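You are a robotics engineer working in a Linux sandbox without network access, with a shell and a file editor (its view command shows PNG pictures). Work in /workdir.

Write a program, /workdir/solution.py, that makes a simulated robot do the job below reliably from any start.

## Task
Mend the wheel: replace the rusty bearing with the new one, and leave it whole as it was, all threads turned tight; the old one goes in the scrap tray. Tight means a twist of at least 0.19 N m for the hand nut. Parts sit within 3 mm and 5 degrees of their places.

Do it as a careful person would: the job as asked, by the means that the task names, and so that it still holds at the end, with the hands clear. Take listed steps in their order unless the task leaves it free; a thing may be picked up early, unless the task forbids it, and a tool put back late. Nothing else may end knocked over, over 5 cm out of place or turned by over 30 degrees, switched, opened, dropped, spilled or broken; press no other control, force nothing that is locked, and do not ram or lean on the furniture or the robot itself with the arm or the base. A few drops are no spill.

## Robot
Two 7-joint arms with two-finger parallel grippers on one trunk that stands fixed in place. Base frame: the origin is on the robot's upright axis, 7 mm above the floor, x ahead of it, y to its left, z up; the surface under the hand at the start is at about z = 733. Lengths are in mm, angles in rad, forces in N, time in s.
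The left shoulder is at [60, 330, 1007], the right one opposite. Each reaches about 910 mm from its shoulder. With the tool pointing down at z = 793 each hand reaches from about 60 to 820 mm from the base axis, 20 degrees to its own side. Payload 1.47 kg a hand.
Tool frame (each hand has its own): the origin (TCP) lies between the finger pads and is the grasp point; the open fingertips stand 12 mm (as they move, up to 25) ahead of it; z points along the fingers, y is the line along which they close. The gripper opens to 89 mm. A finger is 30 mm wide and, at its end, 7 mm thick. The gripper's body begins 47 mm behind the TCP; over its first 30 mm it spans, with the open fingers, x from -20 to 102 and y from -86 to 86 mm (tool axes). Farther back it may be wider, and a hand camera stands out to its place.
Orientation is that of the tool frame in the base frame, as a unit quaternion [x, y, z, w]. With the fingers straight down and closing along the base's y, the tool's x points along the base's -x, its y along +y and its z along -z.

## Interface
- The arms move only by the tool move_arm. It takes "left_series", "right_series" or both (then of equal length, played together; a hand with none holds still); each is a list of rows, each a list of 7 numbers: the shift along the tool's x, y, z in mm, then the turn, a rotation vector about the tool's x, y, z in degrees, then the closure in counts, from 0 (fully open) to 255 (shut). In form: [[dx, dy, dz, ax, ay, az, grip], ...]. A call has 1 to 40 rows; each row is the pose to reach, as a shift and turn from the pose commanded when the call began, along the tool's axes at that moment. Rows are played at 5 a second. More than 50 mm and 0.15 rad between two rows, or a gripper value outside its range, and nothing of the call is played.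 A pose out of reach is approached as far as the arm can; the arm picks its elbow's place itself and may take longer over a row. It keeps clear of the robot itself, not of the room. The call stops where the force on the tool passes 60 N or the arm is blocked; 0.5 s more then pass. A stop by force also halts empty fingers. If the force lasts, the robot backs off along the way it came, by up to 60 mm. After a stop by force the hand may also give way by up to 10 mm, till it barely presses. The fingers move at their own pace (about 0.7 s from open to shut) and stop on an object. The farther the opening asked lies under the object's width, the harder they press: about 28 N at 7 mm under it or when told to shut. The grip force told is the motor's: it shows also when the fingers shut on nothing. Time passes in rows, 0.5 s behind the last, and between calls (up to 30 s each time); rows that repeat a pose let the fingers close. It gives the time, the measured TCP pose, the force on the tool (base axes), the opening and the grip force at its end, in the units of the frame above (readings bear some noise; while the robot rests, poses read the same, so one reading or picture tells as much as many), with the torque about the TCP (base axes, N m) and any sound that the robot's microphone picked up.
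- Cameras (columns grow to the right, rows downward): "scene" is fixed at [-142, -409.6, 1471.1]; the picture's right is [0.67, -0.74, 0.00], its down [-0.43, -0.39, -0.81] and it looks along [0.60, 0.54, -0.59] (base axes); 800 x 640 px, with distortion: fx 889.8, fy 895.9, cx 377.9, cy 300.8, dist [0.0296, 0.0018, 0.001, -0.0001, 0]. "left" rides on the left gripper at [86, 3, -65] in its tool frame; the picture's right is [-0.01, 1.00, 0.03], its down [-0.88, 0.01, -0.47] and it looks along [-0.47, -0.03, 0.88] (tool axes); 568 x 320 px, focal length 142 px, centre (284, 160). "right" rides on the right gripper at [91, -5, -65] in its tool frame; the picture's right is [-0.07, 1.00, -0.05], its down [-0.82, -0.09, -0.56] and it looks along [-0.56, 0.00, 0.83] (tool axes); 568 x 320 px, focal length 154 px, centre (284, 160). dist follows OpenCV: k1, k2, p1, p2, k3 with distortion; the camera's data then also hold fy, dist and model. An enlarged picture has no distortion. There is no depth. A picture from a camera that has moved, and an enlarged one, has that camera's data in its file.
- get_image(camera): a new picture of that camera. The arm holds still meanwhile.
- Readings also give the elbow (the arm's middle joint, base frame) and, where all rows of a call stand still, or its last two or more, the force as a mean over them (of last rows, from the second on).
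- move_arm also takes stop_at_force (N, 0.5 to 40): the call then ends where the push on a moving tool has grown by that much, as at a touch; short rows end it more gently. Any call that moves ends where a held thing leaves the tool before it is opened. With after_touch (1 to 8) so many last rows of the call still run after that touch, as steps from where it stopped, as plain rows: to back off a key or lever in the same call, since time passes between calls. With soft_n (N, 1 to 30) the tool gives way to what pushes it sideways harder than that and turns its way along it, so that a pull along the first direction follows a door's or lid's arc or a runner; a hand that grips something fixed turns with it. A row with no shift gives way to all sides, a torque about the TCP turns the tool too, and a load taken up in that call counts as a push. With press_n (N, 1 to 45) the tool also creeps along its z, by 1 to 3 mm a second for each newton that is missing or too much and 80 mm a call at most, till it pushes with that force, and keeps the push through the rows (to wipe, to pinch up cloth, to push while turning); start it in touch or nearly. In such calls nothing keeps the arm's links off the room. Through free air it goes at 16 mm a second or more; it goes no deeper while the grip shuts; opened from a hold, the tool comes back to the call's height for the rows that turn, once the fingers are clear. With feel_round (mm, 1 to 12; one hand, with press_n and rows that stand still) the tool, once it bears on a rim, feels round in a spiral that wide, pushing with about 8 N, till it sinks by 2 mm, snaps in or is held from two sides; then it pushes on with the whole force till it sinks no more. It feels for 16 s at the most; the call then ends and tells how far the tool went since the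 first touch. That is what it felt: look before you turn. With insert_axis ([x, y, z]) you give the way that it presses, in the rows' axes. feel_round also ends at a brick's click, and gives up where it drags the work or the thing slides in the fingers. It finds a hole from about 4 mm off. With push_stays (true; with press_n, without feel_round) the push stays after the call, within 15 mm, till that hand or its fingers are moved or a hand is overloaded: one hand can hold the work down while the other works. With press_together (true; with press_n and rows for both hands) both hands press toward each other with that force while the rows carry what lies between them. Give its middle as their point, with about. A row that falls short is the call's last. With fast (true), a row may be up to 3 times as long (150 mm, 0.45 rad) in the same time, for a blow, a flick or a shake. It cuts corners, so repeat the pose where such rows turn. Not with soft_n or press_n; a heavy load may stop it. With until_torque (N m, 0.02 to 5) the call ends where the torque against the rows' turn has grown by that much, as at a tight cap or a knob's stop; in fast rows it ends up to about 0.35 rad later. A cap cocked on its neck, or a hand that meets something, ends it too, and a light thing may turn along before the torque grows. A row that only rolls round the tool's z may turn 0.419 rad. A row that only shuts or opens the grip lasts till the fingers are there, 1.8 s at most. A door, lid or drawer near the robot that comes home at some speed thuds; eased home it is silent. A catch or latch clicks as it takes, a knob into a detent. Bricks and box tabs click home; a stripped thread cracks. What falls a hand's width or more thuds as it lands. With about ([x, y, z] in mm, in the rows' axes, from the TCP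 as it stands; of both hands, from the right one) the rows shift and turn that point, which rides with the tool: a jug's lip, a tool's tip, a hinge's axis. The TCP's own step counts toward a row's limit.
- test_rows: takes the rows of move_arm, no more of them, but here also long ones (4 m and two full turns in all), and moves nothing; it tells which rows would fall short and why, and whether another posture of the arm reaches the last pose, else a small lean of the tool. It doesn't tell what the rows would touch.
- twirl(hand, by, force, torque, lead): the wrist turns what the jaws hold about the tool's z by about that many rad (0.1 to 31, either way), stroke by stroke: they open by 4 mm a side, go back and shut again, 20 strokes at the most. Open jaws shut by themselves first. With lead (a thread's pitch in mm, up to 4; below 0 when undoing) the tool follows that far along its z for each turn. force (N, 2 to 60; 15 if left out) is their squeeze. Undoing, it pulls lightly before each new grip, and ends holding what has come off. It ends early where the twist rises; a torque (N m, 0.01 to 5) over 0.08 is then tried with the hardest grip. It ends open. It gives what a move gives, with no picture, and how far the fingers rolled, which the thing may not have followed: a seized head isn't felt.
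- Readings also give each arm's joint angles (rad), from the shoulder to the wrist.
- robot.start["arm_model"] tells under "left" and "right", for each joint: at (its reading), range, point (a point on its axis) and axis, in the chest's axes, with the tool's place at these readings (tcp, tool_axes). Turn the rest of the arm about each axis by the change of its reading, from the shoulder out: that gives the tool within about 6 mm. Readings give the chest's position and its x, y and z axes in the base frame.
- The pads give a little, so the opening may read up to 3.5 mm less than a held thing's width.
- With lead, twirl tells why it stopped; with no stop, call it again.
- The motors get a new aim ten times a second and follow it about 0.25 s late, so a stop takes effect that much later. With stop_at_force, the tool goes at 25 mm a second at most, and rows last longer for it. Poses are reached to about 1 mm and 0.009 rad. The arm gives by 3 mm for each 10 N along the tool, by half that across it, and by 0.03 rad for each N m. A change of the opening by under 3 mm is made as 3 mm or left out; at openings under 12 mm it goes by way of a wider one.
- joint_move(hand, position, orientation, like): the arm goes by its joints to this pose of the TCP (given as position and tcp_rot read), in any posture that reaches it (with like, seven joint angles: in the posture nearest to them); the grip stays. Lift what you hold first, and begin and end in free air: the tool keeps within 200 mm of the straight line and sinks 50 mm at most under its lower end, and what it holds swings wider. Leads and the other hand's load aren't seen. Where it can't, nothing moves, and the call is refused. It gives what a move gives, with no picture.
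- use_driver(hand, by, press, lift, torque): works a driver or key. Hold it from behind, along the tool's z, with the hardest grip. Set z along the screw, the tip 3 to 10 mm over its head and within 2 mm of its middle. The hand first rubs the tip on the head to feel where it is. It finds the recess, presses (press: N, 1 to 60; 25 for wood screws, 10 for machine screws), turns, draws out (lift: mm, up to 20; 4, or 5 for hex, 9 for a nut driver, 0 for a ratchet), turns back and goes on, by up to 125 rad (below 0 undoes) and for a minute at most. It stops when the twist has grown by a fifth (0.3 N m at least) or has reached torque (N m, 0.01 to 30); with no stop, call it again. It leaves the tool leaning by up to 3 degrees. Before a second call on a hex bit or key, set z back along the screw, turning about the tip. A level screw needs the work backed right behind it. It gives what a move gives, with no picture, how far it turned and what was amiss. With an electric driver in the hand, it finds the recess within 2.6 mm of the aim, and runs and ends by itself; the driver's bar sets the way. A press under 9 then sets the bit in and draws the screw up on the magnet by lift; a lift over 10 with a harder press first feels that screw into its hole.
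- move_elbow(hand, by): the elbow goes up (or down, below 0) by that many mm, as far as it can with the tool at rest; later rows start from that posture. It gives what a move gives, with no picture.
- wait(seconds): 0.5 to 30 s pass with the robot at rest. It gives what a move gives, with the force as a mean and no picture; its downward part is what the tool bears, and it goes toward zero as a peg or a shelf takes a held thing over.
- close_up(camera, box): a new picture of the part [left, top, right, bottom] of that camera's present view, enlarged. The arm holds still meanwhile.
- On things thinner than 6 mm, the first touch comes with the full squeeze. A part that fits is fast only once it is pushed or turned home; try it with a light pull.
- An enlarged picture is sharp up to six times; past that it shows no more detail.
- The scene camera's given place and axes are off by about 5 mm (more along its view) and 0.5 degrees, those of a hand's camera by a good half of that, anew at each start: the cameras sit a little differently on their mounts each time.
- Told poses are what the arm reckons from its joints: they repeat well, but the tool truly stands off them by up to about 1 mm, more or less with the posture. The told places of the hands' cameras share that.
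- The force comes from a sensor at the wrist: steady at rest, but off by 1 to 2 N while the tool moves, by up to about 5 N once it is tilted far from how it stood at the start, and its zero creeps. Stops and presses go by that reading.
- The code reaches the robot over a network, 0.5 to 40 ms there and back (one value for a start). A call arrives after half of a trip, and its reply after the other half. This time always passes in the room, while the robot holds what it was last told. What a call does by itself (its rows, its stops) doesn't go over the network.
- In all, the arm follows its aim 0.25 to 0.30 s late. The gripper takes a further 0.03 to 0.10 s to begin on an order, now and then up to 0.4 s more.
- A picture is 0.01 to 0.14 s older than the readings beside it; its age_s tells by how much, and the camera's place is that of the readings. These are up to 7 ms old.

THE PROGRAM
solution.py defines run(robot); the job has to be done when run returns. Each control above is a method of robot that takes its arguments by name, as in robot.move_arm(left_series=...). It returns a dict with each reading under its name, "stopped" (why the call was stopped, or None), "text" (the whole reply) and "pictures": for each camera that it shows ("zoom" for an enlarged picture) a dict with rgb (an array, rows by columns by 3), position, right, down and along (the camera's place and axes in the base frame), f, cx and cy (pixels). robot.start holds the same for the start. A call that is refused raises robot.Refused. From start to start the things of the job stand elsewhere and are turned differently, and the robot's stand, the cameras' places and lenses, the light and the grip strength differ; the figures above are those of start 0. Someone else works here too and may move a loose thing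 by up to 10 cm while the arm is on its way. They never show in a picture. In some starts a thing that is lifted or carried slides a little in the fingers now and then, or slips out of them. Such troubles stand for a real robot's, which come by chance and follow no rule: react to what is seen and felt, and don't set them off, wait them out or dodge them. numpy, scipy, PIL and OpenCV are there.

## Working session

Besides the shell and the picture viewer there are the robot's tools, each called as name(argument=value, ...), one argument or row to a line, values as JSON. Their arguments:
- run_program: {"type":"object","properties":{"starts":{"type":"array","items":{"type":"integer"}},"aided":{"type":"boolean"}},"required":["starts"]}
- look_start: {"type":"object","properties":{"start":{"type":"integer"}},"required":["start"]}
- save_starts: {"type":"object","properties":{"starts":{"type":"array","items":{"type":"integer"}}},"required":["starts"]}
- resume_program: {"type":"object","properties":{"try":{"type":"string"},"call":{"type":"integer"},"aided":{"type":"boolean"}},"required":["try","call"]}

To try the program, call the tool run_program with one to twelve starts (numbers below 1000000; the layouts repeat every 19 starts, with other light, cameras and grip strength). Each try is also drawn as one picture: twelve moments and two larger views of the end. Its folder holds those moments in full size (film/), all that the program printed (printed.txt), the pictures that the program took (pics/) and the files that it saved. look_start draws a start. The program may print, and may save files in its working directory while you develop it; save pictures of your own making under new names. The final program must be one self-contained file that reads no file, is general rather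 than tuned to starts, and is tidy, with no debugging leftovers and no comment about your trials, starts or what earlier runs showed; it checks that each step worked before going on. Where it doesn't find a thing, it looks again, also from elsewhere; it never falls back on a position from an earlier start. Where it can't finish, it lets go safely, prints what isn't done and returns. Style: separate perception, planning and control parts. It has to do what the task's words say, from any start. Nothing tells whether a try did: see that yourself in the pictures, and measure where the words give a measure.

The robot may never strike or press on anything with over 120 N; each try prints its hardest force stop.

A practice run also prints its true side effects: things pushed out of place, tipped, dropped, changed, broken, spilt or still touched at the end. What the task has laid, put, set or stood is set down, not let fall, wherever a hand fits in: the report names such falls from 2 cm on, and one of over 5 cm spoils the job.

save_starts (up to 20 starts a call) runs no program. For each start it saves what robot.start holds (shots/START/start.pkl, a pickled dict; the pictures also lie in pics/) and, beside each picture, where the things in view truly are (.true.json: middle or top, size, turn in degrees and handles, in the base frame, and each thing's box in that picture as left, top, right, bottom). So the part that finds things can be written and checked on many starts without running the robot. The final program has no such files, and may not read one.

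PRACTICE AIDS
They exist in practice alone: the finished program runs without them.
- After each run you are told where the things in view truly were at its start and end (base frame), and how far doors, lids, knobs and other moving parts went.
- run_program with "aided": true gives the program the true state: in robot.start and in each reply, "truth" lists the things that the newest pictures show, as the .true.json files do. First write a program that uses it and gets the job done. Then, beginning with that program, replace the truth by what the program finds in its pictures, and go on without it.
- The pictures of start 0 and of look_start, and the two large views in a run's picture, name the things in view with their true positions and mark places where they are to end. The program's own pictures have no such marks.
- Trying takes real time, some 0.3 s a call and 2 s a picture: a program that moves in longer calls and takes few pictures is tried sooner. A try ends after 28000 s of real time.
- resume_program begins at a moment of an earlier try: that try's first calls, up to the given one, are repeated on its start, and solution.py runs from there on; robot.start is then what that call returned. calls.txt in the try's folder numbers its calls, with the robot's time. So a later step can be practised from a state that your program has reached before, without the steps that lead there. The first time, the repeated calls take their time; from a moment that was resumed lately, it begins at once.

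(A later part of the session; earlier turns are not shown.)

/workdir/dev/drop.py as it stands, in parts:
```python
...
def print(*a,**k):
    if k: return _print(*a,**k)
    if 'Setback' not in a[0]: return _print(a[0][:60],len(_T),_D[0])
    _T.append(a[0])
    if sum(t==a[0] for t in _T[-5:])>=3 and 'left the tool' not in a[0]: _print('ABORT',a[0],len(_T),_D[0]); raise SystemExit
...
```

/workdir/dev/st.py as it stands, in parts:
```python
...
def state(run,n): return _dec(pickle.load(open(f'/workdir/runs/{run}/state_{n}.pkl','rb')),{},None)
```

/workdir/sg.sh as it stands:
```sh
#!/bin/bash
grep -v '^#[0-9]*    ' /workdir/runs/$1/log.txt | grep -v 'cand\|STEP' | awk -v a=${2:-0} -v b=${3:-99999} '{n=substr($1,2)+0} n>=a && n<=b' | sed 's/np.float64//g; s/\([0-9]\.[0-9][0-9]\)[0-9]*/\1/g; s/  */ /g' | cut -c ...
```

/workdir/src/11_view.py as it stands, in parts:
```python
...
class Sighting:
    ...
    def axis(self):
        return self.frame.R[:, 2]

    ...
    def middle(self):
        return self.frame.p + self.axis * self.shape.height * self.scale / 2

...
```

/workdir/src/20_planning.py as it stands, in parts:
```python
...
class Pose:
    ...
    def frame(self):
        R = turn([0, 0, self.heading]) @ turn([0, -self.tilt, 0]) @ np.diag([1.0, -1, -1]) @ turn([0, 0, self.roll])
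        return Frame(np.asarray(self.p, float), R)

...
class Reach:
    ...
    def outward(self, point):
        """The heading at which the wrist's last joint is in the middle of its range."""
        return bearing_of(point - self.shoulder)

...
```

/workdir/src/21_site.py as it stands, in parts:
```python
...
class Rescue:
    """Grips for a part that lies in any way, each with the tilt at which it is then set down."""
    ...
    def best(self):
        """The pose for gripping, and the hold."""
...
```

```bash
cd /workdir; cat src/21_site.py
```

```text
def upward(tilt):
    """The upward direction in the frame of a tool at this tilt."""
    return Pose(UP, 0, tilt).frame.R[2]


@dataclass(frozen=True)
class Hold:
    """How a part sits in the fingers, and what that grip is good for.

    foot is the middle of its underside in the tool's frame, tilt the tool's tilt for setting it down,
    play by how much more than the part's width the fingers open, and sag how far it may have slid down.
    """
    use: str
    foot: np.ndarray
    tilt: float
    width: float
    play: float = 14.0
    sag: float = 9.0

    @staticmethod
    def by_tips(use, width, tips, tilt=0.0):
        """The hold that has the fingers' lowest point at this height over the part's underside."""
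        return Hold(use, np.array([-15.0 * np.sign(tilt), 0, tip_reach(width)]) - tips * upward(tilt), tilt, width)

    def pose(self, spot, heading):
        return Pose(spot - Pose(spot, heading, self.tilt).frame.R @ self.foot, heading, self.tilt)


# Width, fingertip height and tilt of each grip. The lower bearing is taken aslant, so that the
# axle's tip passes in front of the palm. The last two leave the lower end free for the other hand.
GRIPS = {"cap": (26, 3.5, 0), "nut": (37, 3, 0), "washer": (51.5, -1, 0), "upper bearing": (43.7, 12.7, 0),
         "wheel": (49.6, 33, 0), "spacer": (28, 15.5, 0), "lower bearing": (43.7, -2, 40),
         "bearing's body": (34.8, 11, 0), "cap's rim": (26, 13.5, 0)}
# Radius, lower end and upper end of the wall by which a fallen part can be gripped.
WALLS = {CAP: (13, 0, 16), NUT: (19, 0, 13), WASHER: (25.8, 0, 4), BEARING: (21.9, 0, 9), SPACER: (14, 0, 29.6),
         WHEEL: (24.8, 29, 52)}


def gripper_points(opening):
    """Points on the outside of the gripper, in its own frame."""
    half, tip = opening / 2, tip_reach(opening)
    rings = [((-15, -7, 0, 7, 15), (half, half + 7), (tip,)), ((-15, 0, 15), (half, half + 7), (tip - 12,)),
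             ((-15, 15), (half, half + 13), (tip - 25, tip - 40)), ((-14, 14), (half + 25,), (tip - 48,)),
             ((-20, 20), (10, 35, 62 + 0.27 * opening), (-47, -77)), ((70, 90, 110), (7, 22), (-50, -80)),
             ((-70,), (10, 30), (-100,)), ((-45, 45), (8, 25), (-130, -180, -230))]
    return np.array([(x, side * y, z) for ring in rings for x, y, z in itertools.product(*ring) for side in (-1, 1)])


@dataclass(eq=False)
class Part:
    """A part of the wheel, where it was last seen or put, and the grips and looks that have failed to find it."""
    name: str
    seen: Sighting
    missed: list = field(default_factory=list)
    not_at: list = field(default_factory=list)
    awkward: bool = False

    @property
    def hull(self):
        return self.seen.frame.outer(self.seen.shape.hull * self.seen.scale)

    @property
    def radius(self):
        return flat_distance(self.hull, self.seen.middle).max()

    @property
    def height(self):
        return np.ptp(self.hull[:, 2])

    @property
    def foot(self):
        return np.array([*self.seen.middle[:2], self.hull[:, 2].min()])

    @property
    def flipped(self):
        return self.seen.axis[2] < 0 and self.seen.shape in (CAP, BEARING)

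    def distrust(self, pose):
        return 10 * sum(np.trace(pose.frame.R @ other.frame.R.T) > 2.8 for other in self.missed)


class Obstacles:
    """What the hand must keep off. Posts are upright cylinders: x, y, top and radius."""
    LEAFLET_LEAN = np.radians(15)

    def __init__(self, site, but=None, near=None):
        def nearby(posts):
            posts = np.reshape(posts, (-1, 4))
            return posts if near is None else posts[flat_distance(posts, near) - posts[:, 3] < 160]

        self.foot, self.scale, self.leaflet = site.stack.frame.p, site.scale, site.bench.sides[-1]
        self.stack = built_up(tuple(site.mounted))
        plate = site.on_axle(11) + lattice([side[0] for side in site.bench.sides[:2]], 42, 14) * site.scale
        rim = site.tray.frame.outer(np.clip(TRAY.points * 1.25, -0.5, 0.5) * site.tray.scale)
        axle = [(*site.on_axle(AXLE.height), 18)] if near is None or flat_distance(near, self.foot) > 32 else []
        self.known = nearby(axle + [(*point, 8) for point in plate] + [(*point, 3) for point in rim] + [
            (*(part.foot + part.height * UP), part.radius) for part in site.loose if part is not but])
        self.unknown = nearby([(*point[:2], site.bench.z + 34, 0) for point in site.clutter])

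    @staticmethod
    def _gap_to_posts(points, posts):
        beside = flat_distance(points[:, None], posts) - posts[:, 3]
        return np.maximum(beside, points[:, 2:] - posts[:, 2]).min(initial=99)

    def gap(self, points):
        """The least gap between these points and the stack, the leaflet and the other known things."""
        offsets, (normal, distance) = points - self.foot, self.leaflet
        leaflet = (distance - offsets @ normal) * np.cos(self.LEAFLET_LEAN) + offsets[:, 2] * np.sin(self.LEAFLET_LEAN)
        return min(self._gap_to_posts(points, self.known), leaflet.min(), self.stack.gap(offsets / self.scale).min())

    def doubt(self, points):
        """Grows from 0 to 10 as the points come near places that may be covered."""
        return 6 - np.clip(self._gap_to_posts(points, self.unknown), -8, 12) / 2


class Site:
    """All that is known of the bench: what is on the axle, what lies about, and where there is room."""

    def __init__(self, bench, stack):
        self.bench, self.stack = bench, stack
        self.mounted = {name: Part(name, self.seated(seat)) for name, seat in SEATS.items()}
        self.loose = []
        self.tray = None
        self.clutter = np.zeros((0, 3))

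    @property
    def scale(self):
        return self.stack.scale

    @property
    def girth(self):
        return built_up(tuple(self.mounted)).radius * self.scale

    @property
    def tray_floor(self):
        return self.tray.frame.p - (TRAY_HEIGHT - TRAY_FLOOR) * UP

    def on_axle(self, height):
        return self.stack.frame.p + height * self.scale * UP

    def seated(self, seat):
        sighting = Sighting(seat.shape, upright(*self.on_axle(seat.foot)), self.scale)
        return sighting.turned([180 * seat.flipped, 0, 0])

    def surfaces(self, but):
        """The surfaces of the bench, the axle and all parts but one."""
        parts = [part.seen for part in (*self.mounted.values(), *self.loose) if part is not but]
        return [quads(self.bench.cells[::6, ::6] - 2 * UP)] + [
            thing.frame.outer(faces * self.scale)
            for thing in (replace(self.stack, shape=AXLE), *parts) for faces in thing.shape.surfaces]

    def hold_for(self, use, on_bench):
        width, tips, tilt = GRIPS[use]
        return Hold.by_tips(use, width * self.scale, (max(tips, 0.4) if on_bench else tips) * self.scale, tilt)

    def depth_in_tray(self, points):
        return self.tray.scale / 2 - np.abs(self.tray.frame.inner(points)[..., :2]).max(axis=-1)

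    def lies_in_tray(self, part):
        return self.depth_in_tray(part.foot) > 10 and part.foot[2] < self.tray_floor[2] + 8

    def stands_free(self, part):
        """Whether a part stands on one end on the open bench."""
        return (abs(part.seen.axis[2]) > 0.99 and abs(part.foot[2] - self.bench.z) < 3 and len(part.missed) < 2
                and not part.awkward and self.depth_in_tray(part.foot) < 0
                and flat_distance(part.foot, self.stack.frame.p) > max(self.girth, 50) + 30)

    def keep_clutter(self, points):
        """Note those of these covered places that no known thing accounts for."""
        unknown = (flat_distance(points, self.stack.frame.p) > 55) & (self.depth_in_tray(points) < -14)
        for part in self.loose:
            unknown &= flat_distance(points, part.foot) > part.radius + 16
        self.clutter = points[unknown]

    def hiding_places(self):
        """Points near which a lost part may lie: unexplained patches, the stack, the tray and the parked wheel."""
        places, points = [], self.clutter
        while len(points):
            crowd = (flat_distance(points[:, None], points) < 20).sum(axis=1)
            if crowd.max() < 10:
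                break
            places.append(points[crowd.argmax()] + 11 * UP)
            points = points[flat_distance(points, places[-1]) > 32]
        ring = unit(lattice(FLAT, 1, 1))
        places += list(self.on_axle(16) + 48 * ring) + list(self.tray_floor + 11 * UP + 34 * ring[::2] @ self.tray.frame.R.T)
        places += [self.on_axle(height) for height in range(55, 156, 20)]
        if "wheel" in self.mounted:
            places += list(self.on_axle(99) + 48 * ring)
        return places + [point for part in self.loose if part.seen.shape is WHEEL for point in part.foot + 44 * UP + 48 * ring]

    def best_pose(self, reach, hold, spot, headings=None, part=None):
        """The pose for a hold at a spot that leaves the hand the most room."""
        obstacles = Obstacles(self, part, spot)
        middle = reach.easy_heading(spot, hold.tilt)
        headings = middle + wrap(np.arange(0, 360, 10) if headings is None else headings - middle)
        shell = gripper_points(hold.width + hold.play)
        options = []
        for pose in filter(reach.allows, (hold.pose(spot, heading) for heading in headings)):
            way_down = np.vstack([pose.frame.outer(shell) + rise * UP for rise in (0, 25, 50)])
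            room = min(obstacles.gap(way_down), 18)
            if room > 0:
                cost = obstacles.doubt(way_down) + abs(pose.heading - middle) / (30 if hold.tilt > 30 else 65)
                options.append((room - cost - (part.distrust(pose) if part else 0), pose))
        if not options:
            raise Trouble("there is no room for the hand")
        return max(options, key=lambda option: option[0])[1]

    def has_room(self, reach, hold, spot, headings=None, part=None):
        try:
            self.best_pose(reach, hold, spot, headings, part)
        except Trouble:
            return False
        return True

    def viewpoints(self, reach, part):
        """Three poses from which the hand's camera sees a part past the stack, from sides well apart."""
        obstacles, middle = Obstacles(self), part.seen.middle
        marks = (part.hull[::7] - self.stack.frame.p) / self.scale
        options = []
        for swing, ahead, aside in itertools.product((-100, -50, 0, 50, 100), (-90, -30, 20), (-70, 0, 70)):
            heading = reach.outward(middle) + swing
            pose = Pose(middle + turn(heading * UP) @ [ahead, aside, 75], heading, 10)
            while obstacles.gap(pose.frame.outer(gripper_points(FULL_OPENING))) < 15 and pose.p[2] < self.bench.z + 230:
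                pose = pose.shifted(10 * UP)
            if flat_distance(pose.p, self.stack.frame.p) < 130:
                pose = pose.at_height(max(pose.p[2], self.bench.z + 180))
            eye = pose.frame.outer([88, 0, -65])
            if reach.spare(pose) > 5 and pose.p[2] < self.bench.z + 230:
                shown = obstacles.stack.shows(marks, (eye - self.stack.frame.p) / self.scale).mean()
                options.append((shown - abs(swing) / 1500 - (aside != 0) * (ahead + 100) / 400, unit(eye - middle), pose))
        if not options:
            raise Trouble(f"the {part.name} lies out of reach")
        chosen = []
        for _ in range(3):
            chosen.append(max(options, key=lambda option: option[0] + min(
                [0.6] + [np.linalg.norm(option[1] - other[1]) for other in chosen])))
        return sorted((option[2] for option in chosen), key=lambda pose: pose.heading)

    def free_spot(self, radius, users, reserved=()):
        """A roomy place on the bench that suits all these pairs of arm and hold. reserved are posts to be kept free."""
        spots = self.bench.cells[::4, ::4].reshape(-1, 3)
        spots = spots[(self.bench.depth_inside(spots) > max(55, radius + 5)) & (self.depth_in_tray(spots) < 0)]
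        obstacles = Obstacles(self)
        posts = np.vstack([obstacles.known, obstacles.unknown, (*self.on_axle(0), self.girth), *reserved])
        room = (flat_distance(spots[:, None], posts) - posts[:, 3]).min(axis=1) - radius
        merit = np.minimum(room, 38) + 0.15 * np.minimum(self.bench.depth_inside(spots) - radius, 80)
        order = np.argsort(0.04 * flat_distance(spots, self.stack.frame.p) - merit)
        for spot in spots[order[room[order] > 3]]:
            if (all(reach.allows(hold.pose(spot, reach.easy_heading(spot, hold.tilt)), 12) for reach, hold in users)
                    and all(self.has_room(*user, spot) for user in users)):
                return spot
        raise Trouble("there is no free place on the bench")

    def tray_spot(self, reach, hold):
        """The place nearest the tray's middle at which this arm can set a bearing down, or None."""
        shifts = sorted(lattice(self.tray.frame.R.T[:2], 20, 10), key=np.linalg.norm)
        return next((spot for spot in self.tray_floor + shifts if self.has_room(reach, hold, spot)), None)

    def way_out(self, pose, shell):
        """The pose near this one to which a tool with these outer points gets, and from which it rises, most freely."""
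        obstacles, points = Obstacles(self, near=pose.p), pose.frame.outer(shell)

        def room(way):
            shifts = [share * way for share in (0.2, 0.4, 0.7)] + [way + rise * UP for rise in (0, 20, 40, 60)]
            return sum(np.sqrt(np.clip(obstacles.gap(points + shift), 0, 9)) for shift in shifts) + way[2] / 40

        ways = [40 * unit(aside + rise * UP) for aside in unit(lattice(FLAT, 1, 1)) for rise in (0.1, 1, 4)]
        return pose.shifted(max(ways, key=room))

    def _clear_height(self, obstacles, pose, shell):
        """How high a tool with these outer points must be to pass over all things at this place."""
        points = pose.at_height(0).frame.outer(shell)
        for height in self.bench.z + 58 - points[:, 2].min() + np.arange(0, 300, 3.0):
            if all(obstacles.gap(points + (height + rise) * UP) > 12 for rise in (0, 30, 60)):
                return height
        raise Trouble("there is no clear way")

    def route(self, start, goal, shell):
        """Poses that lead up from start, in an arch over all things and down to goal."""
        if flat_distance(start.p, goal.p) < 8 and start.angle_to(goal) < 8:
            return [goal]
        obstacles, poses = Obstacles(self), [start] + start.steps_to(goal, 15, 10)
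        heights = ndimage.maximum_filter1d([self._clear_height(obstacles, pose, shell) for pose in poses], 5)
        heights[[0, -1]] = np.maximum(heights[[0, -1]], [start.p[2], goal.p[2]])
        corners = [0]
        while corners[-1] < len(poses) - 1:
            last = corners[-1]
            corners.append(max(range(len(poses) - 1, last, -1), key=lambda i: round((heights[i] - heights[last]) / (i - last), 1)))
        return [poses[i].at_height(heights[i]) for i in corners] + [goal]


class Rescue:
    """Grips for a part that lies in any way, each with the tilt at which it is then set down."""
    TILTS = (-20, 0, 22, 45, 60)
    LEAST_TILT, MOST_TILT, RIGHTS_ITSELF = -22.0, 52.0, 26.0
    PLAY = 9.0
    WAY_IN = ((30, 75), (30, 50), (30, 25), (30, 0), (15, 0), (0, 0))  # back along the fingers, and up

    def __init__(self, site, reach, part):
        self.site, self.reach, self.part, self.seen = site, reach, part, part.seen
        self.obstacles = Obstacles(site, part, part.seen.middle)
        self.hull = part.hull - part.seen.middle
        radius, low, high = np.array(WALLS[self.seen.shape]) * site.scale
        self.diameter = 2 * radius
        self.wall = self.seen.frame.outer(np.linspace(low, high, 20)[:, None] * UP) - self.seen.middle
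        self.wall_length = high - low

    def best(self):
        """The pose for gripping, and the hold."""
        attitudes = [(Pose(self.seen.middle, heading, tilt), width) for heading, width in self._ways() for tilt in self.TILTS]
        options = [option for attitude, width in attitudes if self.reach.allows(attitude.backed(20), 8)
                   for option in self._grips(attitude, width)]
        if not options:
            raise Trouble(f"the fingers cannot get at the {self.part.name}")
        return max(options, key=lambda option: option[0])[1:]

    def _ways(self):
        """Headings at which the pads meet the part's wall or else its ends, with its width there."""
        middle, along, upright_share = self.reach.outward(self.seen.middle), bearing_of(self.seen.axis), abs(self.seen.axis[2])
        swings = range(0, 360, 20) if upright_share > 0.95 else (0, 12, -12, 180, 168, 192)
        ways = [(along + swing, self.diameter) for swing in swings]
        if upright_share < 0.6:
            ways += [(along + swing, self.seen.shape.height * self.seen.scale) for swing in (-90, 90)]
        return [(middle + wrap(heading - middle), width) for heading, width in ways]

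    def _grips(self, attitude, width):
        R = attitude.frame.R
        opening = np.ptp(self.hull @ R[:, 1]) + self.PLAY if self.seen.shape is not WHEEL else width + self.PLAY
        shell = np.vstack([gripper_points(opening), gripper_points(width)[:20]])
        for aside in (-12, -8, -4, 0, 4, 8, 12):
            for depth in np.arange(14, -10, -2.0):
                middle = np.array([aside, 0, tip_reach(width) - depth])
                pose = attitude.shifted(-R @ middle)
                points, bite = pose.frame.outer(shell), self._bite(R, middle, width)
                floor = self.site.tray_floor[2] if self.site.depth_in_tray(pose.p) > 0 else self.site.bench.z
                if bite < 2.5 or points[:, 2].min() < floor + 1:
                    continue
                room = self.obstacles.gap(np.vstack([points - back * R[:, 2] + rise * UP for back, rise in self.WAY_IN]))
                if room > 0.5:
                    hold, gain = self._hold(attitude, middle, width, opening)
                    cost = self.obstacles.doubt(points) / 2 + abs(attitude.tilt) / 20 + self.part.distrust(pose)
                    yield 1.5 * min(bite, 8) + 2 * min(room, 4) + gain - cost, pose, hold

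    def _bite(self, R, middle, width):
        """How much of the part lies between the pads."""
        def depth_in_pad(points):
            return np.minimum(15 - np.abs(points[..., 0]), tip_reach(width) - points[..., 2])

        if width != self.diameter:
            return depth_in_pad(middle) + 4
        return self.wall_length * np.clip(depth_in_pad(middle + self.wall @ R) / min(2.5, self.wall_length / 4), 0, 1).mean()

    def _hold(self, attitude, middle, width, opening):
        """The hold that sets the part down as nearly upright as can be, and what that is worth."""
        R, shape = attitude.frame.R, self.seen.shape
        ends = [self.seen.axis @ R] + [-self.seen.axis @ R] * bool(shape is not CAP or self.seen.axis[2] < -0.5)
        upright_at = min((np.degrees(np.arctan2(end[0], -end[2])) for end in ends), key=lambda tilt: abs(tilt - 15))
        tilt = np.clip(upright_at, self.LEAST_TILT, self.MOST_TILT)
        rights = width == self.diameter and abs(tilt - upright_at) < self.RIGHTS_ITSELF
        tilt = tilt if rights else attitude.tilt
        up = upward(tilt)
        underside = (self.hull @ R @ up).min()
        fall = max(underside - ((gripper_points(width) - middle) @ up).min(), 0)
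        hold = Hold("rescue", middle + (underside - fall) * up, tilt, width, opening - width)
        return hold, 12 * rights - fall
```

```bash
cd /workdir; sed -n 236,330p src/40_job.py; cat src/20_planning.py
```

```text
    def look_at_tray(self):
        """Make sure of the tray's place from above."""
        site, hand = self.site, self.hand_for(self.site.tray_floor, self.worker)
        heading = hand.reach.outward(site.tray.frame.p)
        hand.set_opening(FULL_OPENING)
        self.go(hand, Pose(site.tray.frame.p + turn(heading * UP) @ [-60, 0, 155], heading, 10))
        view = hand.camera.look()
        places = site.tray.frame.p + lattice(FLAT, 120, 4)
        tray = spot_tray([view], places[flat_distance(places, site.stack.frame.p) > 90])
        dbg("tray", tray.frame.p, tray.frame.p - site.tray.frame.p, tray.scale, tray.score)
        if tray.score < 0.4:
            self.map_bench(site, self.look_out(site.bench.foot, self.LOOKOUTS[0]))
            raise Trouble("the tray is not to be seen")
        site.tray = refine([view], tray, FLAT, [UP], resize=True, reaches=(4, 2))
        site.keep_clutter(site.clutter)
        self.tray_checked = True


class Job(Crew):
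    """The repair, as a series of steps that each start from what is known by then.

    wanted tells which part belongs in each seat, fast how many seats, from the bottom, are done with,
    driven which part was last pressed or screwed home, and tries how often the topmost was checked.
    """
    STEPS, SETBACKS = 150, 25
    PUSH_FITS = {"wheel": 38, "upper bearing": 27, "cap": 0}  # the opening at which the fingertips bear on each

    def __init__(self, robot):
        super().__init__(robot)
        self.new = self.rusty = None
        self.wanted = {}
        self.fast = self.tries = self.rescues = 0
        self.driven = None

    @property
    def scrapped(self):
        return self.rusty in self.site.loose and self.site.lies_in_tray(self.rusty)

    # ---- on the bench ----

    def pick_up(self, hand, part, use):
        """Pick up a part that stands on the bench, with the grip for this use if there is room for that."""
        site = self.site
        hold = site.hold_for(use, on_bench=True)
        if site.has_room(hand.reach, hold, part.foot, None, part) and not self.look_at_standing(hand, part, hold):
            return
        headings = bearing_of(part.seen.frame.R[:, 0]) + np.arange(22.5, 360, 45) if use == "nut" else None
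        if not site.has_room(hand.reach, hold, part.foot, headings, part):
            part.awkward = True
            return
        pose = site.best_pose(hand.reach, hold, part.foot, headings, part)
        hand.set_opening(hold.width + hold.play)
        hand.travel(pose.at_height(hand.pose.p[2]), pose.at_height(part.foot[2] + max(part.height, 20) + 34), step=20)
        part.missed.append(pose)
        hand.take(part, hold, pose, from_bench=GRIPS[use][1] < 2)
        part.missed, part.not_at = [], []
        site.loose.remove(part)
        hand.lift(30)

    def rescue(self, part):
        """Pick up a part that has fallen or lies awkwardly. The hands take turns at trying."""
        site = self.site
        self.rescues += 1
        hand = self.hand_for(part.foot, self.worker if self.rescues % 3 else self.other(self.worker))
        self.look_at_fallen(hand, part)
        if site.stands_free(part):
            return
        pose, hold = Rescue(site, hand.reach, part).best()
        dbg("rescue", pose, hold)
        part.missed.append(pose)
        hand.set_opening(hold.width + hold.play)
        self.go(hand, pose.backed(30))
        hand.take(part, hold, pose)
        part.missed, part.not_at, part.awkward, self.rescues = [], [], False, 0
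        site.loose.remove(part)
        on_axle = flat_distance(part.foot, site.stack.frame.p) < 12
        hand.travel(pose.at_height(site.bench.z + 200) if on_axle else site.way_out(pose, hand.shell), stop_at_force=25)

    def set_down(self, hand, spot):
        part, pose = hand.part, self.site.best_pose(hand.reach, hand.hold, spot)
        self.site.clutter = np.vstack([self.site.clutter, spot])
        self.go(hand, pose.shifted(40 * UP))
        dbg("set down", part.name, spot, pose.heading)
        if all(hand.touch_down(pose) > hand.hold.sag for _ in range(2)):
            hand.hold = replace(hand.hold, sag=hand.tool.p[2] - pose.p[2] + 3)
            raise Trouble(f"the {part.name} met something on its way down")
        hand.let_go()
        hand.lift(50, step=15)
        lean = np.cross(part.seen.axis * np.sign(part.seen.axis[2]), UP)
        if np.linalg.norm(lean) < 0.6:
            part.seen = part.seen.turned(unit(lean) * np.degrees(np.arcsin(np.linalg.norm(lean))))
        part.seen = replace(part.seen, frame=part.seen.frame.shifted(spot - part.foot))
        self.site.loose.append(part)
        self.site.keep_clutter(self.site.clutter)
# ======================================================================================
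# Planning
# ======================================================================================

@dataclass(frozen=True)
class Pose:
    """A tool pose. heading is the compass direction of the camera's side, and is not wrapped.

    tilt leans the fingers from straight down toward the heading; roll turns the tool about them.
    """
    p: np.ndarray
    heading: float
    tilt: float = 0.0
    roll: float = 0.0

    @property
    def frame(self):
        R = turn([0, 0, self.heading]) @ turn([0, -self.tilt, 0]) @ np.diag([1.0, -1, -1]) @ turn([0, 0, self.roll])
        return Frame(np.asarray(self.p, float), R)

    @staticmethod
    def of(frame, near=None):
        heading, roll = (near.heading, near.roll) if near else (0.0, 0.0)
        R = frame.R @ turn([0, 0, -roll])
        heading += wrap(bearing_of(R[:, 1]) + 90 - heading)
        return Pose(frame.p, heading, float(np.degrees(np.arctan2(R[2, 0], -R[2, 2]))), roll)

    def shifted(self, by):
        return replace(self, p=self.p + np.asarray(by, float))

    def backed(self, by):
        return self.shifted(-by * self.frame.R[:, 2])

    def at_height(self, z):
        return self.shifted((z - self.p[2]) * UP)

    def angle_to(self, other):
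        return float(np.hypot(abs(other.heading - self.heading) + abs(other.roll - self.roll), other.tilt - self.tilt))

    def steps_to(self, goal, step, swing):
        count = int(max(np.linalg.norm(goal.p - self.p) / step, self.angle_to(goal) / swing)) + 1
        ends = [np.array([*pose.p, pose.heading, pose.tilt, pose.roll]) for pose in (self, goal)]
        return [Pose(v[:3], *v[3:]) for v in np.linspace(*ends, count + 1)[1:]]


class Reach:
    """What one arm can reach, from the lengths of its links."""
    FOLDED, LEAST_BEND = 125.0, 55.0

    def __init__(self, start, name):
        model = start["arm_model"][name]
        joints = np.array(model["point"], float)
        self.shoulder = np.array(start["chest position"]) + joints[0]
        self.upper_arm, self.forearm = np.linalg.norm(joints[[3, 4]] - joints[[0, 3]], axis=1)
        hand, fingers = np.array(model["tcp"]) - joints[4], np.array(model["axis"][6])
        self.hand_length = abs(hand @ fingers)
        self.hand_offset = np.linalg.norm(np.cross(hand, fingers))

    def outward(self, point):
        """The heading at which the wrist's last joint is in the middle of its range."""
        return bearing_of(point - self.shoulder)

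    def easy_heading(self, point, tilt):
        """A slanted tool is turned across the robot's front, as the arm lurches when its wrist is straight."""
        return self.outward(point) - np.sign(self.shoulder[1]) * 1.5 * np.clip(tilt, 0, 42)

    def spare(self, pose):
        """By how much the arm could stretch, fold and straighten its wrist farther than this pose needs."""
        fingers = pose.frame.R[:, 2]
        wrist = pose.p - self.hand_length * fingers - self.shoulder
        span = np.hypot(wrist @ fingers, np.linalg.norm(np.cross(wrist, fingers)) - self.hand_offset)
        bend = np.linalg.norm(wrist - self.forearm * fingers) - self.upper_arm - self.hand_offset
        return min(self.upper_arm + self.forearm - span, span - self.FOLDED, bend - self.LEAST_BEND)

    def allows(self, pose, margin=2.0):
        """Whether the arm can come down to this pose from above."""
        return (abs(pose.heading - self.easy_heading(pose.p, pose.tilt)) < np.interp(pose.tilt, [0, 40, 60], [146, 38, 15])
                and all(self.spare(pose.shifted(rise * UP)) > margin for rise in (0, 80)))
```

```bash
cd /workdir; cat src/30_control.py src/31_hand.py
```

```text
# ======================================================================================
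# Control
# ======================================================================================

class Link:
    """The robot, with its latest readings and the number of snaps that it has heard."""

    def __init__(self, robot):
        self.robot, self.readings = robot, robot.start
        self.snaps = 0

    def call(self, name, **arguments):
        try:
            reply = getattr(self.robot, name)(**arguments)
        except self.robot.Refused as refusal:
            raise Trouble(f"{name} was refused: {refusal}") from refusal
        if "left_position" in reply:
            self.readings = reply
        self.snaps += any("heard" in line and "snap" in line for line in reply["text"].splitlines())
        return reply


class Camera:
    def __init__(self, link, name, arm=None):
        self.link, self.name, self.arm = link, name, arm
        self.mount = upright(0, 0, 0)

    def _view(self, picture):
        return View(picture, self.mount, self.arm and (self.arm.tool, self.arm.opening))

    def look(self):
        return self._view(self.link.call("get_image", camera=self.name)["pictures"][self.name])

    def close_up(self, point, radius, wide=None):
        """An enlarged picture of a ball of that radius; the plain one if it is out of view."""
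        wide = wide or self.look()
        if not wide.frames(wide.project(point)):
            return wide
        pixels = wide.project(point + radius * unit(lattice(np.eye(3), 1, 1)))
        low, high = np.maximum(pixels.min(axis=0), 0), np.minimum(pixels.max(axis=0), wide.size)
        half = np.maximum(high - low, wide.size[1] / 6) / 2
        middle = np.clip((low + high) / 2, half, wide.size - half)
        box = [int(round(v)) for v in (*(middle - half), *(middle + half))]
        return self._view(self.link.call("close_up", camera=self.name, box=box)["pictures"]["zoom"])

    def finger_views(self):
        wide = self.look()
        return [self.close_up(self.arm.tool.outer([0, y, -2]), 22, wide) for y in (-46, 46)]


class Arm:
    """One arm. It keeps track of the pose last commanded, from which the robot counts its rows."""
    SHUT = 255.0
    SHORT = "out of reach"

    def __init__(self, link, name):
        self.link, self.name = link, name
        self.side = 1 if name == "left" else -1
        self.reach = Reach(link.robot.start, name)
        self.camera = Camera(link, name, self)
        self.aim = self.tool
        self.pose = Pose.of(self.aim, near=Pose(UP, self.reach.outward(self.aim.p) + self.wrist_turn))
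        self.closure = 0.0
        self.first_pose = self.pose
        self.first_posture = [float(angle) for angle in self._read("joint angles")]
        self.hampered = False

    def _read(self, key):
        return self.link.readings[f"{self.name}_{key}"]

    @property
    def tool(self):
        return Frame(np.array(self._read("position"), float), Rotation.from_quat(self._read("tcp_rot")).as_matrix())

    @property
    def opening(self):
        return float(self._read("opening"))

    @property
    def force(self):
        return np.array(self.link.readings.get(f"{self.name}_mean force", self._read("ft_force")), float)

    @property
    def moment(self):
        return np.array(self._read("moment"), float)

    @property
    def wrist_turn(self):
        """By how much the wrist's last joint has turned the heading from the middle of its range."""
        return self.side * np.degrees(self._read("joint angles")[6])

    @property
    def twisted(self):
        """Whether the upper arm has crept round so far that the shoulder may lurch or come to its end."""
        return abs(self._read("joint angles")[2]) > max(1.4, abs(self.first_posture[2]) + 0.3)

    def _rows(self, poses):
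        relative = [self.aim.inverse() @ pose.frame for pose in poses]
        return [[float(v) for v in (*frame.p, *Rotation.from_matrix(frame.R).as_rotvec(degrees=True), self.closure)]
                for frame in relative]

    def _play(self, rows, **options):
        reply = self.link.call("move_arm", **{f"{self.name}_series": rows}, **options)
        return reply["stopped"] or (self.SHORT if self.SHORT in reply["text"] else None)

    def _take_measured_pose(self):
        self.aim = self.tool
        self.pose = Pose.of(self.aim, near=self.pose)

    def move(self, *goals, step=45.0, swing=8.0, dwell=0, **options):
        """Go through these poses in straight lines. Returns why it stopped early, or None."""
        poses = []
        for goal in goals:
            poses += (poses[-1] if poses else self.pose).steps_to(goal, step, swing)
        poses += poses[-1:] * dwell
        while poses:
            count = next((i for i, pose in enumerate(poses[:40]) if self.pose.angle_to(pose) > 165), 40)
            batch, poses = poses[:count], poses[count:]
            stopped = self._play(self._rows(batch), **options)
            if stopped:
                self.pose = min(batch, key=lambda pose: np.linalg.norm(pose.frame.R - self.tool.R))
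                self._take_measured_pose()
                if stopped == self.SHORT:
                    self.hampered = True
                    raise Trouble(f"the {self.name} arm cannot go on")
                return stopped
            self.aim, self.pose = batch[-1].frame, batch[-1]
        return None

    def travel(self, *goals, **options):
        """Move through free air, and make sure of having arrived."""
        stopped = self.move(*goals, **options)
        miss = self.tool.p - self.aim.p
        if stopped or np.linalg.norm(miss) > 6:
            self._take_measured_pose()
            self.hampered = "left the tool" not in str(stopped)
            raise Trouble(f"the {self.name} arm did not get there: {stopped}")
        lean = Rotation.from_matrix(self.tool.R @ self.aim.R.T).as_rotvec(degrees=True)
        self.aim = Frame(self.aim.p + 0.4 * miss, turn(0.4 * lean) @ self.aim.R)

    def unwind(self):
        """Go back by the joints to the pose and posture that the arm had at first."""
        pose, self.hampered = self.first_pose, False
        self.link.call("joint_move", hand=self.name, position=[float(v) for v in pose.p], like=self.first_posture,
                       orientation=[float(v) for v in Rotation.from_matrix(pose.frame.R).as_quat()])
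        self.pose = pose
        self._take_measured_pose()

    def set_opening(self, opening):
        """The opening that the fingers take with the next move."""
        self.closure = float(np.clip(self.SHUT * (1 - opening / FULL_OPENING), 0, self.SHUT))

    def grip(self, opening):
        self.set_opening(opening)
        self._play([[0.0] * 6 + [self.closure]])


class Hand(Arm):
    """An arm's dealings with a part: taking, setting down, pressing home and screwing."""
    PITCH = 1.75
    STROKE = 270.0
    TIGHT = 0.33

    def __init__(self, link, name):
        super().__init__(link, name)
        self.part = self.hold = self.carried = None

    @property
    def shell(self):
        """Outer points of the gripper and of what it holds, in the tool's frame."""
        points = [gripper_points(self.opening), [(0, 0, tip_reach(self.opening))]]
        if self.part:
            hull = self.part.seen.shape.hull
            points += [self.carried.outer(hull[::len(hull) // 100] * self.part.seen.scale), [self.hold.foot]]
        return np.vstack(points)

    @property
    def middle_heading(self):
        """The heading at which the wrist, pointing down, could turn equally far both ways."""
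        return self.pose.heading - self.wrist_turn

    @property
    def has_hold(self):
        return abs(self.opening - self.hold.width) < 4

    def touch_down(self, pose, force=3.0, doubt=4.0):
        """Go down, slowly once within doubt of a pose, till the hand bears. Returns how far over the pose that is."""
        near = pose.shifted(doubt * UP)
        touched = self.pose.p[2] > near.p[2] + 1 and self.move(near, stop_at_force=force)
        if not (touched or self.move(pose.shifted(-(doubt + force) * UP), step=1.6, stop_at_force=force)):
            raise Trouble("there is nothing to bear on")
        self.check_hold()
        return float(self.tool.p[2] - pose.p[2])

    def feel_in(self):
        """Feel round with a light push till the held part sinks."""
        self._play([[0.0] * 6 + [self.closure]], press_n=10, feel_round=5, insert_axis=[float(v) for v in -self.aim.R[2]])
        self._take_measured_pose()
        self.check_hold()

    def press(self, force, lowest):
        """Push down in steps, giving way to side loads, up to this force, a snap or this height. Then ease off."""
        free, snaps, opening = self.force, self.link.snaps, self.opening
        for _ in range(16):
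            load = self.force - free
            if load[2] > force or self.link.snaps > snaps or self.tool.p[2] < lowest or abs(self.opening - opening) > 6:
                break
            if self.move(self.pose.shifted([*load[:2] / 6, -min(4, (force - load[2]) / 2.5 + 0.6)]), step=2.5):
                break
        dbg("pressed", load, self.tool.p[2] - lowest, self.link.snaps)
        self.move(replace(self.pose, p=self.tool.p), step=8)
        self.check_hold()

    def close_on(self, width):
        self.grip(0)
        if abs(self.opening - width) > 3.6:
            raise Trouble(f"the fingers shut to {self.opening:.0f} mm, not {width:.0f}")

    def check_hold(self):
        if self.part and not self.has_hold:
            raise Trouble(f"the {self.part.name} has left the fingers")

    def note_hold(self, part, hold):
        self.part, self.hold = part, replace(hold, width=self.opening)
        self.carried = self.tool.inverse() @ part.seen.frame
        self.carried = self.carried.shifted(-self.tool.inner(part.seen.middle) * [0, 1, 0])

    def take(self, part, hold, pose, from_bench=False):
        """Bring the fingers round a part and shut them. from_bench has them feel for the bench first."""
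        if from_bench:
            sweep = (tip_reach(hold.width) - tip_reach(hold.width + hold.play)) * np.cos(np.radians(hold.tilt))
            rise = self.touch_down(pose.shifted(-(sweep + 0.4) * UP))
            blocked = rise > 2.5
            self.move(pose.shifted(rise * UP))
        else:
            near = pose.shifted(5 * unit(self.pose.p - pose.p))
            blocked = self.move(near, stop_at_force=5) or self.move(pose, step=2.0, stop_at_force=5)
            blocked = blocked and np.linalg.norm(self.tool.p - pose.p) > 2.5
        if blocked:
            raise Trouble(f"a finger met something beside the {part.name}")
        self.close_on(hold.width)
        self.note_hold(part, replace(hold, foot=self.tool.inner(pose.frame.outer(hold.foot)) * [1, 0, 1]))

    def lift(self, by, step=10.0):
        self.travel(self.pose.shifted(by * UP), step=step)
        self.check_hold()

    def forget_part(self):
        self.part.seen = replace(self.part.seen, frame=self.tool @ self.carried)
        self.part = self.hold = self.carried = None

    def let_go(self):
        self.grip(self.hold.width + self.hold.play)
        self.forget_part()

    def _along_thread(self, pose, angle):
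        return replace(pose, heading=pose.heading + angle).shifted(self.PITCH * angle / 360 * UP)

    def _regrip(self, pose):
        """Let go of the nut, swing the fingers round it to this pose and take it again."""
        self.grip(self.hold.width + self.hold.play)
        self.travel(pose, swing=23)
        self.close_on(self.hold.width)

    def _is_on_thread(self):
        """A light pull on the held nut tells whether its thread has hold."""
        pose, height = self.pose, self.tool.p[2]
        self.move(pose.at_height(height + 3), dwell=1)
        risen = self.tool.p[2] - height
        self.move(pose)
        return risen < 1.3

    def unscrew(self):
        """Turn the held nut off its thread, stroke by stroke."""
        heading = self.pose.heading
        for _ in range(14):
            self.travel(self._along_thread(self.pose, self.STROKE), swing=23)
            if not self._is_on_thread():
                return
            self._regrip(replace(self.pose, heading=heading))
        raise Trouble("the nut does not come off")

    def screw_on(self, home):
        """Turn the held nut, which bears on its thread, down to the pose home and tighten it."""
        lowest = home.p[2] + 0.6
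        start, caught = home.at_height(max(self.tool.p[2] - 1.0, lowest)), False
        for stroke in range(16):
            end = self._along_thread(start, -self.STROKE)
            self.move(start)
            if self.move(end, swing=23 if end.p[2] > home.p[2] else 8, until_torque=0.15):
                self.check_hold()
                if self._tighten(end.heading - 20):
                    return
            elif not caught:
                caught = self._is_on_thread()
                if not caught and stroke >= 2:
                    raise Trouble("the nut does not find its thread")
            start = replace(home, heading=home.heading + wrap(self.pose.heading - home.heading, 45))
            start = start.at_height(max(self.pose.p[2] if caught else self.tool.p[2], lowest))
            self._regrip(start)
            start = start if caught else start.shifted(-UP)
        raise Trouble("the nut does not come tight")

    def _tighten(self, last_heading):
        """Turn on in steps, small ones where it is stiff. Returns whether the twist came up to the mark."""
        angle = 0.0
        while self.pose.heading > last_heading:
            angle = 0.7 if self.moment[2] > 0.14 else min(angle + 0.6, 6)
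            self.move(self._along_thread(self.pose, -angle))
            self.check_hold()
            if self.moment[2] > self.TIGHT:
                dbg("tight", self.moment[2])
                return True
        return False
```

```bash
cd /workdir; ./tr.sh 025_start41 | cut -c1-160 | head -30; cat tr.sh; grep -n "CAP *=" -A4 src/10_shapes.py
```

```text
#72 found new bearing [389 -24 742] [0. 0. 1.] 0.85
#83 DROP cap
#85 ! left arm: the held thing left the tool 
#112 found cap [ 603 -185 742] [0. 0. 1.] 0.72
#229 DROP wheel
#231 ! left arm: the held thing left the tool 
#246 found wheel [542 -54 758] [0. 0. 1.] 0.84
#256 DROP spacer
#258 ! left arm: the held thing left the tool 
#496 fallen cap [ 601 -186 743] [-4.1 -1.8 0.5 ] [-0.9 -0.2 0.19] 0.5 3
#496 rescue ([ 599, -178, 760]), heading=106, tilt=0 -> 0, width=(19)
#517 fallen cap [543 -68 746] [ 0.3 -0.6 -0.91] [ 0.9 -0.0 0.15] 0.6 3
#517 rescue ([531, -70, 759]), heading=-169, tilt=0 -> 0, width=(25)
#536 fallen cap [542 -67 746] [-0.2 0.4 -0.33] [0.1 0.9 0.18] 0.6 3
#536 rescue ([540 , -79, 759]), heading=-98, tilt=0 -> 0, width=(25)
#555 fallen cap [542 -68 746] [-0. -0.2 -1.01] [-0.0 0.9 0.14] 0.6 3
#555 rescue ([542, -80, 759 ]), heading=-89, tilt=0 -> 0, width=(25)
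#574 fallen cap [542 -68 746 ] [ 0.2 -0.6 -0.23] [-0.0 0.9 0.18] 0.6 3
#574 rescue ([543 , -80, 759]), heading=-87, tilt=0 -> 0, width=(25)
#593 fallen cap [542 -67 745 ] [ 0.2 0.1 -1.31] [0. 0.9 0.15] 0.6 3
#593 rescue ([542, -79, 760]), heading=-90, tilt=0 -> 0, width=(25)
#612 fallen cap [542 -68 746] [-0.2 0.1 -0.23] [-0.0 0.9 0.16] 0.6 3
#612 rescue ([542, -79, 759]), heading=-88, tilt=0 -> 0, width=(25)
#631 fallen cap [542 -67 745] [-0.3 0.2 -1.28] [-0.0 0.9 0.17] 0.6 3
#631 rescue ([542, -79, 760]), heading=-89, tilt=0 -> 0, width=(25)
#650 fallen cap [543 -68 746] [ 1.0 -0.5 -1.04] [-0. 0.9 0.16] 0.6 3
#650 rescue ([543 , -80, 760 ]), heading=-89, tilt=0 -> 0, width=(25)
#669 fallen cap [543 -67 746] [ 0.5 0.5 -0.39] [-0. 0.9 0.16] 0.6 3
#669 rescue ([543 , -79, 759]), heading=-89, tilt=0 -> 0, width=(25)
#688 fallen cap [543 -67 746] [ 1.2 1.0 -0.86] [-0.0 0.9 0.12] 0.6 3
#!/bin/bash
# tr.sh run: story of troubles
./sg.sh $1 ${2:-0} ${3:-99999} | grep 'DROP\|TROUBLE\|found\|fallen\|rescue\|Error' | grep -v 'left the tool$' | sed 's/TROUBLE the/!/; s/Pose(p=array//; s/, roll.*tilt=/ -> /; s/, play.*//; s/\([0-9][0-9]\)\.[0-9]*/\1/g; s/\(\.[0-9]\)[0-9] /\1 /g; s/stopped in row//; s/arm did not get there/arm/' | cut -c1-95
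150:CAP = Shape([[(5, 0), (13, 0), (13, 16), (9, 18.3), (5, 19.5), (0, 20), (0, 15), (5, 15)]],
151-            creases=[(13, 0.7), (12.85, 15.9), (5, 0.5)], rounds=[(9, 18.3), (5, 19.5)], walls=[(13, 0.7, 16)])
152-AXLE = Shape([[(0, 0), (15, 0), (15, 45), (10, 45), (10, 114), (6, 117.7), (6, 124), (4.7, 125.4), (4.7, 144.3),
153-               (3.4, 146), (0, 146)]],
154-             creases=[(9.9, 113.9), (4.7, 144.3)], walls=[(10, 45, 114), (4.7, 126, 144)])
```

```bash
cd /workdir; cat dev/st.py dev/drop.py dev/ed.py; ls runs/025_start41 | head; ls runs/025_start41/*.pkl 2>/dev/null | head -3; tail -3 runs/025_start44/printed.txt | cut -c1-300; sed -n 135,150p src/10_shapes.py
```

```text
# load a saved state:  job=state('020_start7',234)
import glob,pickle,sys,os
for f in sorted(glob.glob('/workdir/src/[3-4]*.py')): exec(compile(open(f).read(),f,'exec'))
def dbg(*a): print('  dbg',*a)
_NAMED={k:v for k,v in globals().items() if isinstance(v,(Shape,Wires)) or isinstance(v,type)}
def _dec(e,memo,link):
    t=e[0]
    if t=='N': return _NAMED[e[1]]
    if t=='L': return link
    if t=='R': return memo[e[1]]
    if t=='O':
        o=object.__new__(_NAMED[e[1]]); memo[e[2]]=o
        for k,v in e[3].items(): o.__dict__[k]=_dec(v,memo,link)
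        return o
    if t=='l': return [_dec(v,memo,link) for v in e[1]]
    if t=='t': return tuple(_dec(v,memo,link) for v in e[1])
    if t=='d': return {k:_dec(v,memo,link) for k,v in e[1].items()}
    return e[1]
def state(run,n): return _dec(pickle.load(open(f'/workdir/runs/{run}/state_{n}.pkl','rb')),{},None)
# ---- dev: induced drops ----
_rng=np.random.default_rng(); _D=[0]; _play0=Arm._play; HAZ=0.016; MAXD=3; MAXCALLS=1300
def _pl(self,rows,**o):
    if getattr(self,'part',None) and not o and self.closure==255 and _D[0]<MAXD and self.part.name not in _D and np.abs(np.array(rows)[-1,:3]).max()>20 and self.has_hold and abs(self.force[2])<9:
        k=_rng.geometric(HAZ)-1
        if k<len(rows):
            _D[0]+=1; _D.append(self.part.name); dbg('DROP',self.part.name)
            c=255*(1-(self.opening+7)/88.8)
            _play0(self,rows[:k]+[r[:6]+[c] for r in (rows+rows[-1:]*3)[k:k+3]][:40-k]); _play0(self,[[0.0]*6+[255.0]])
            return 'the held thing left the tool'
    return _play0(self,rows,**o)
Arm._play=_pl
_T=[]
def print(*a,**k):
    if k: return _print(*a,**k)
    if 'Setback' not in a[0]: return _print(a[0][:60],len(_T),_D[0])
    _T.append(a[0])
    if sum(t==a[0] for t in _T[-5:])>=3 and 'left the tool' not in a[0]: _print('ABORT',a[0],len(_T),_D[0]); raise SystemExit
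_r2=run
def run(robot):
    try: _r2(robot)
    except SystemExit: pass
def sub(f,a,b):
    import glob
    f=glob.glob(f'/workdir/src/{f}*')[0] if f[0].isdigit() else f
    s=open(f).read(); assert s.count(a)==1,(f,a,s.count(a)); open(f,'w').write(s.replace(a,b))
def between(f,a,b,new):
    import glob
    f=glob.glob(f'/workdir/src/{f}*')[0] if f[0].isdigit() else f
    s=open(f).read(); assert s.count(a)==1,(f,a,s.count(a)); i=s.index(a); j=s.index(b,i+1); open(f,'w').write(s[:i]+new+s[j:])
calls.txt
film
film.png
log.txt
pics
printed.txt
solution.py
state_0.pkl
state_1002.pkl
state_1016.pkl
runs/025_start41/state_0.pkl
runs/025_start41/state_1002.pkl
runs/025_start41/state_1016.pkl
ABORT Setback: the fingers shut to 0 mm, not 25 7 3
                creases=[(12.7, 0), (16.3, 0), (10.4, 1.2), (21.9, 0.8), (21.9, 9), (17.4, 17.8), (15.1, 20),
                         (12.5, 20), (10.4, 18.9)],
                walls=[(22, 0.8, 9), (17.4, 9, 17.8)])
SPACER = Shape([[(11.3, 0), (14, 0.4), (14, 29.2), (11.3, 29.6), (10.5, 28), (10.5, 1.6)]],
               creases=[(13.9, 0.6), (11.3, 0), (13.9, 29), (11.3, 29.6)], walls=[(14, 0.6, 29)])
WHEEL = Shape([[(19.7, 0), (24.8, 0), (24.8, 23), (53.7, 23), (53.7, 13.5), (57, 12.7), (68, 11.5), (74.4, 18),
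                (75, 26), (74.4, 34), (68, 40.5), (57, 39.3), (53.7, 38.5), (53.7, 29), (24.8, 29), (24.8, 52),
                (19.7, 52), (17.8, 49.9), (17.8, 2.1)]],
              creases=[(57, 39.3), (53.7, 38.2), (17.8, 49.9), (24.6, 52), (57, 12.7), (53.7, 13.8), (17.8, 2.1),
                       (24.6, 0)],
              rounds=[(74.4, 34), (74.4, 18)])
WASHER = Shape([[(10.8, 0), (25.9, 0), (25.9, 4), (10.8, 4)]],
               creases=[], rounds=[(25.8, 0.2), (25.8, 3.8), (10.8, 0.2), (10.8, 3.8)])
NUT = Shape([[(6.9, 0), (17, 0), (17, 13), (6.9, 13)]],
            creases=[(6.9, 0.3), (6.9, 12.7), (18, 0.7, 1.65), (18, 12.3, 1.65)], walls=[(18, 0.7, 12.3, 1.65)])
CAP = Shape([[(5, 0), (13, 0), (13, 16), (9, 18.3), (5, 19.5), (0, 20), (0, 15), (5, 15)]],
```

```bash
cd /workdir; cat dev/fb.py | head -8; ls runs/025_start41/state_6[0-3]* ; ls runs/025_start44/state_5[0-6]*; cat > /tmp/a.py <<'E'
exec(open('/workdir/dev/fb.py').read())
import time,re
def sts(run): return sorted(int(re.findall(r'state_(\d+)',f)[0]) for f in glob.glob(f'/workdir/runs/{run}/state_*.pkl'))
for run,lo,hi in (('025_start41',480,560),('025_start44',470,560)):
  for n in sts(run):
    if not lo<n<hi: continue
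    job=state(run,n); site=job.site
    caps=[p for p in site.loose if p.name=='cap']
    if not caps: continue
    p=caps[0]; print(run,n,p.seen.middle.round(),p.seen.axis.round(2),site.stack.frame.p.round(),job.worker.name)
    for h in job.hands:
        t=time.time()
        try:
            pose,hold=Rescue(site,h.reach,p).best(); print('  ',h.name,round(h.reach.outward(p.foot)),round(pose.heading),pose.tilt,round(hold.tilt),round(hold.width),round(time.time()-t,1))
        except Trouble as e: print('  ',h.name,e)
E
python /tmp/a.py
```

```text
exec(open('/workdir/dev/lib.py').read()); exec(open('/workdir/dev/st.py').read())
def cases(runs):
    for r in runs:
        R=Run(r); sts=sorted(int(f.split('_')[-1][:-4]) for f in glob.glob(R.d+'state_*.pkl'))
        for l in open(R.d+'log.txt'):
            m=re.match(r'#(\d+) fallen ([a-z ]+) \[',l)
            if not m: continue
            n=int(m[1]); s0=max(s for s in sts if s<n); j=state(r,s0); part=next(p for p in j.site.loose if p.name==m[2])
runs/025_start41/state_603.pkl
runs/025_start41/state_617.pkl
runs/025_start41/state_622.pkl
runs/025_start41/state_636.pkl
runs/025_start44/state_512.pkl
runs/025_start44/state_517.pkl
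runs/025_start44/state_531.pkl
runs/025_start44/state_536.pkl
runs/025_start44/state_550.pkl
runs/025_start44/state_555.pkl
runs/025_start44/state_566.pkl
025_start41 482 [ 603. -186.  743.] [0. 0. 1.] [614.  33. 733.] left
   left -44 100 -20 -20 25 0.1
   right 15 120 0 0 25 0.3
025_start41 487 [ 606. -185.  743.] [0. 0. 1.] [614.  33. 733.] left
   left -43 100 -20 -20 25 0.1
   right 15 120 0 0 25 0.3
025_start41 507 [543. -68. 747.] [ 0.98 -0.03  0.19] [614.  33. 733.] left
   left -40 -170 0 0 25 0.6
   right 28 -92 0 0 19 0.5
025_start41 527 [543. -68. 747.] [0.2  0.97 0.15] [614.  33. 733.] left
   left -40 -102 0 0 25 0.6
   right 28 -102 0 0 25 0.7
025_start41 546 [543. -68. 747.] [-0.01  0.98  0.18] [614.  33. 733.] left
   left -40 -89 0 0 25 0.7
   right 28 -89 0 0 25 0.7
025_start44 473 [619. -58. 752.] [0. 0. 1.] [690.  72. 742.] left
   left -35 0 0 0 25 1.3
   right 26 0 0 0 25 1.5
025_start44 476 [619. -58. 752.] [0. 0. 1.] [690.  72. 742.] left
   left -35 0 0 0 25 1.3
   right 26 0 0 0 25 1.5
025_start44 479 [616. -53. 752.] [0. 0. 1.] [690.  72. 742.] left
   left -35 0 0 0 25 1.2
   right 27 0 0 0 25 1.3
025_start44 498 [569.  43. 756.] [0.75 0.64 0.13] [690.  72. 742.] left
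   left -29 -139 0 0 25 0.7
   right 36 131 -20 -20 19 0.4
025_start44 517 [569.  43. 756.] [0.63 0.77 0.13] [690.  72. 742.] left
   left -29 -129 0 0 25 0.7
   right 36 141 -20 -20 19 0.4
025_start44 536 [569.  43. 756.] [0.63 0.76 0.15] [690.  72. 742.] left
   left -29 -129 0 0 25 0.7
   right 36 141 -20 -20 19 0.4
025_start44 555 [569.  43. 756.] [0.63 0.76 0.15] [690.  72. 742.] left
   left -29 -129 0 0 25 0.7
   right 36 141 -20 -20 19 0.4
```

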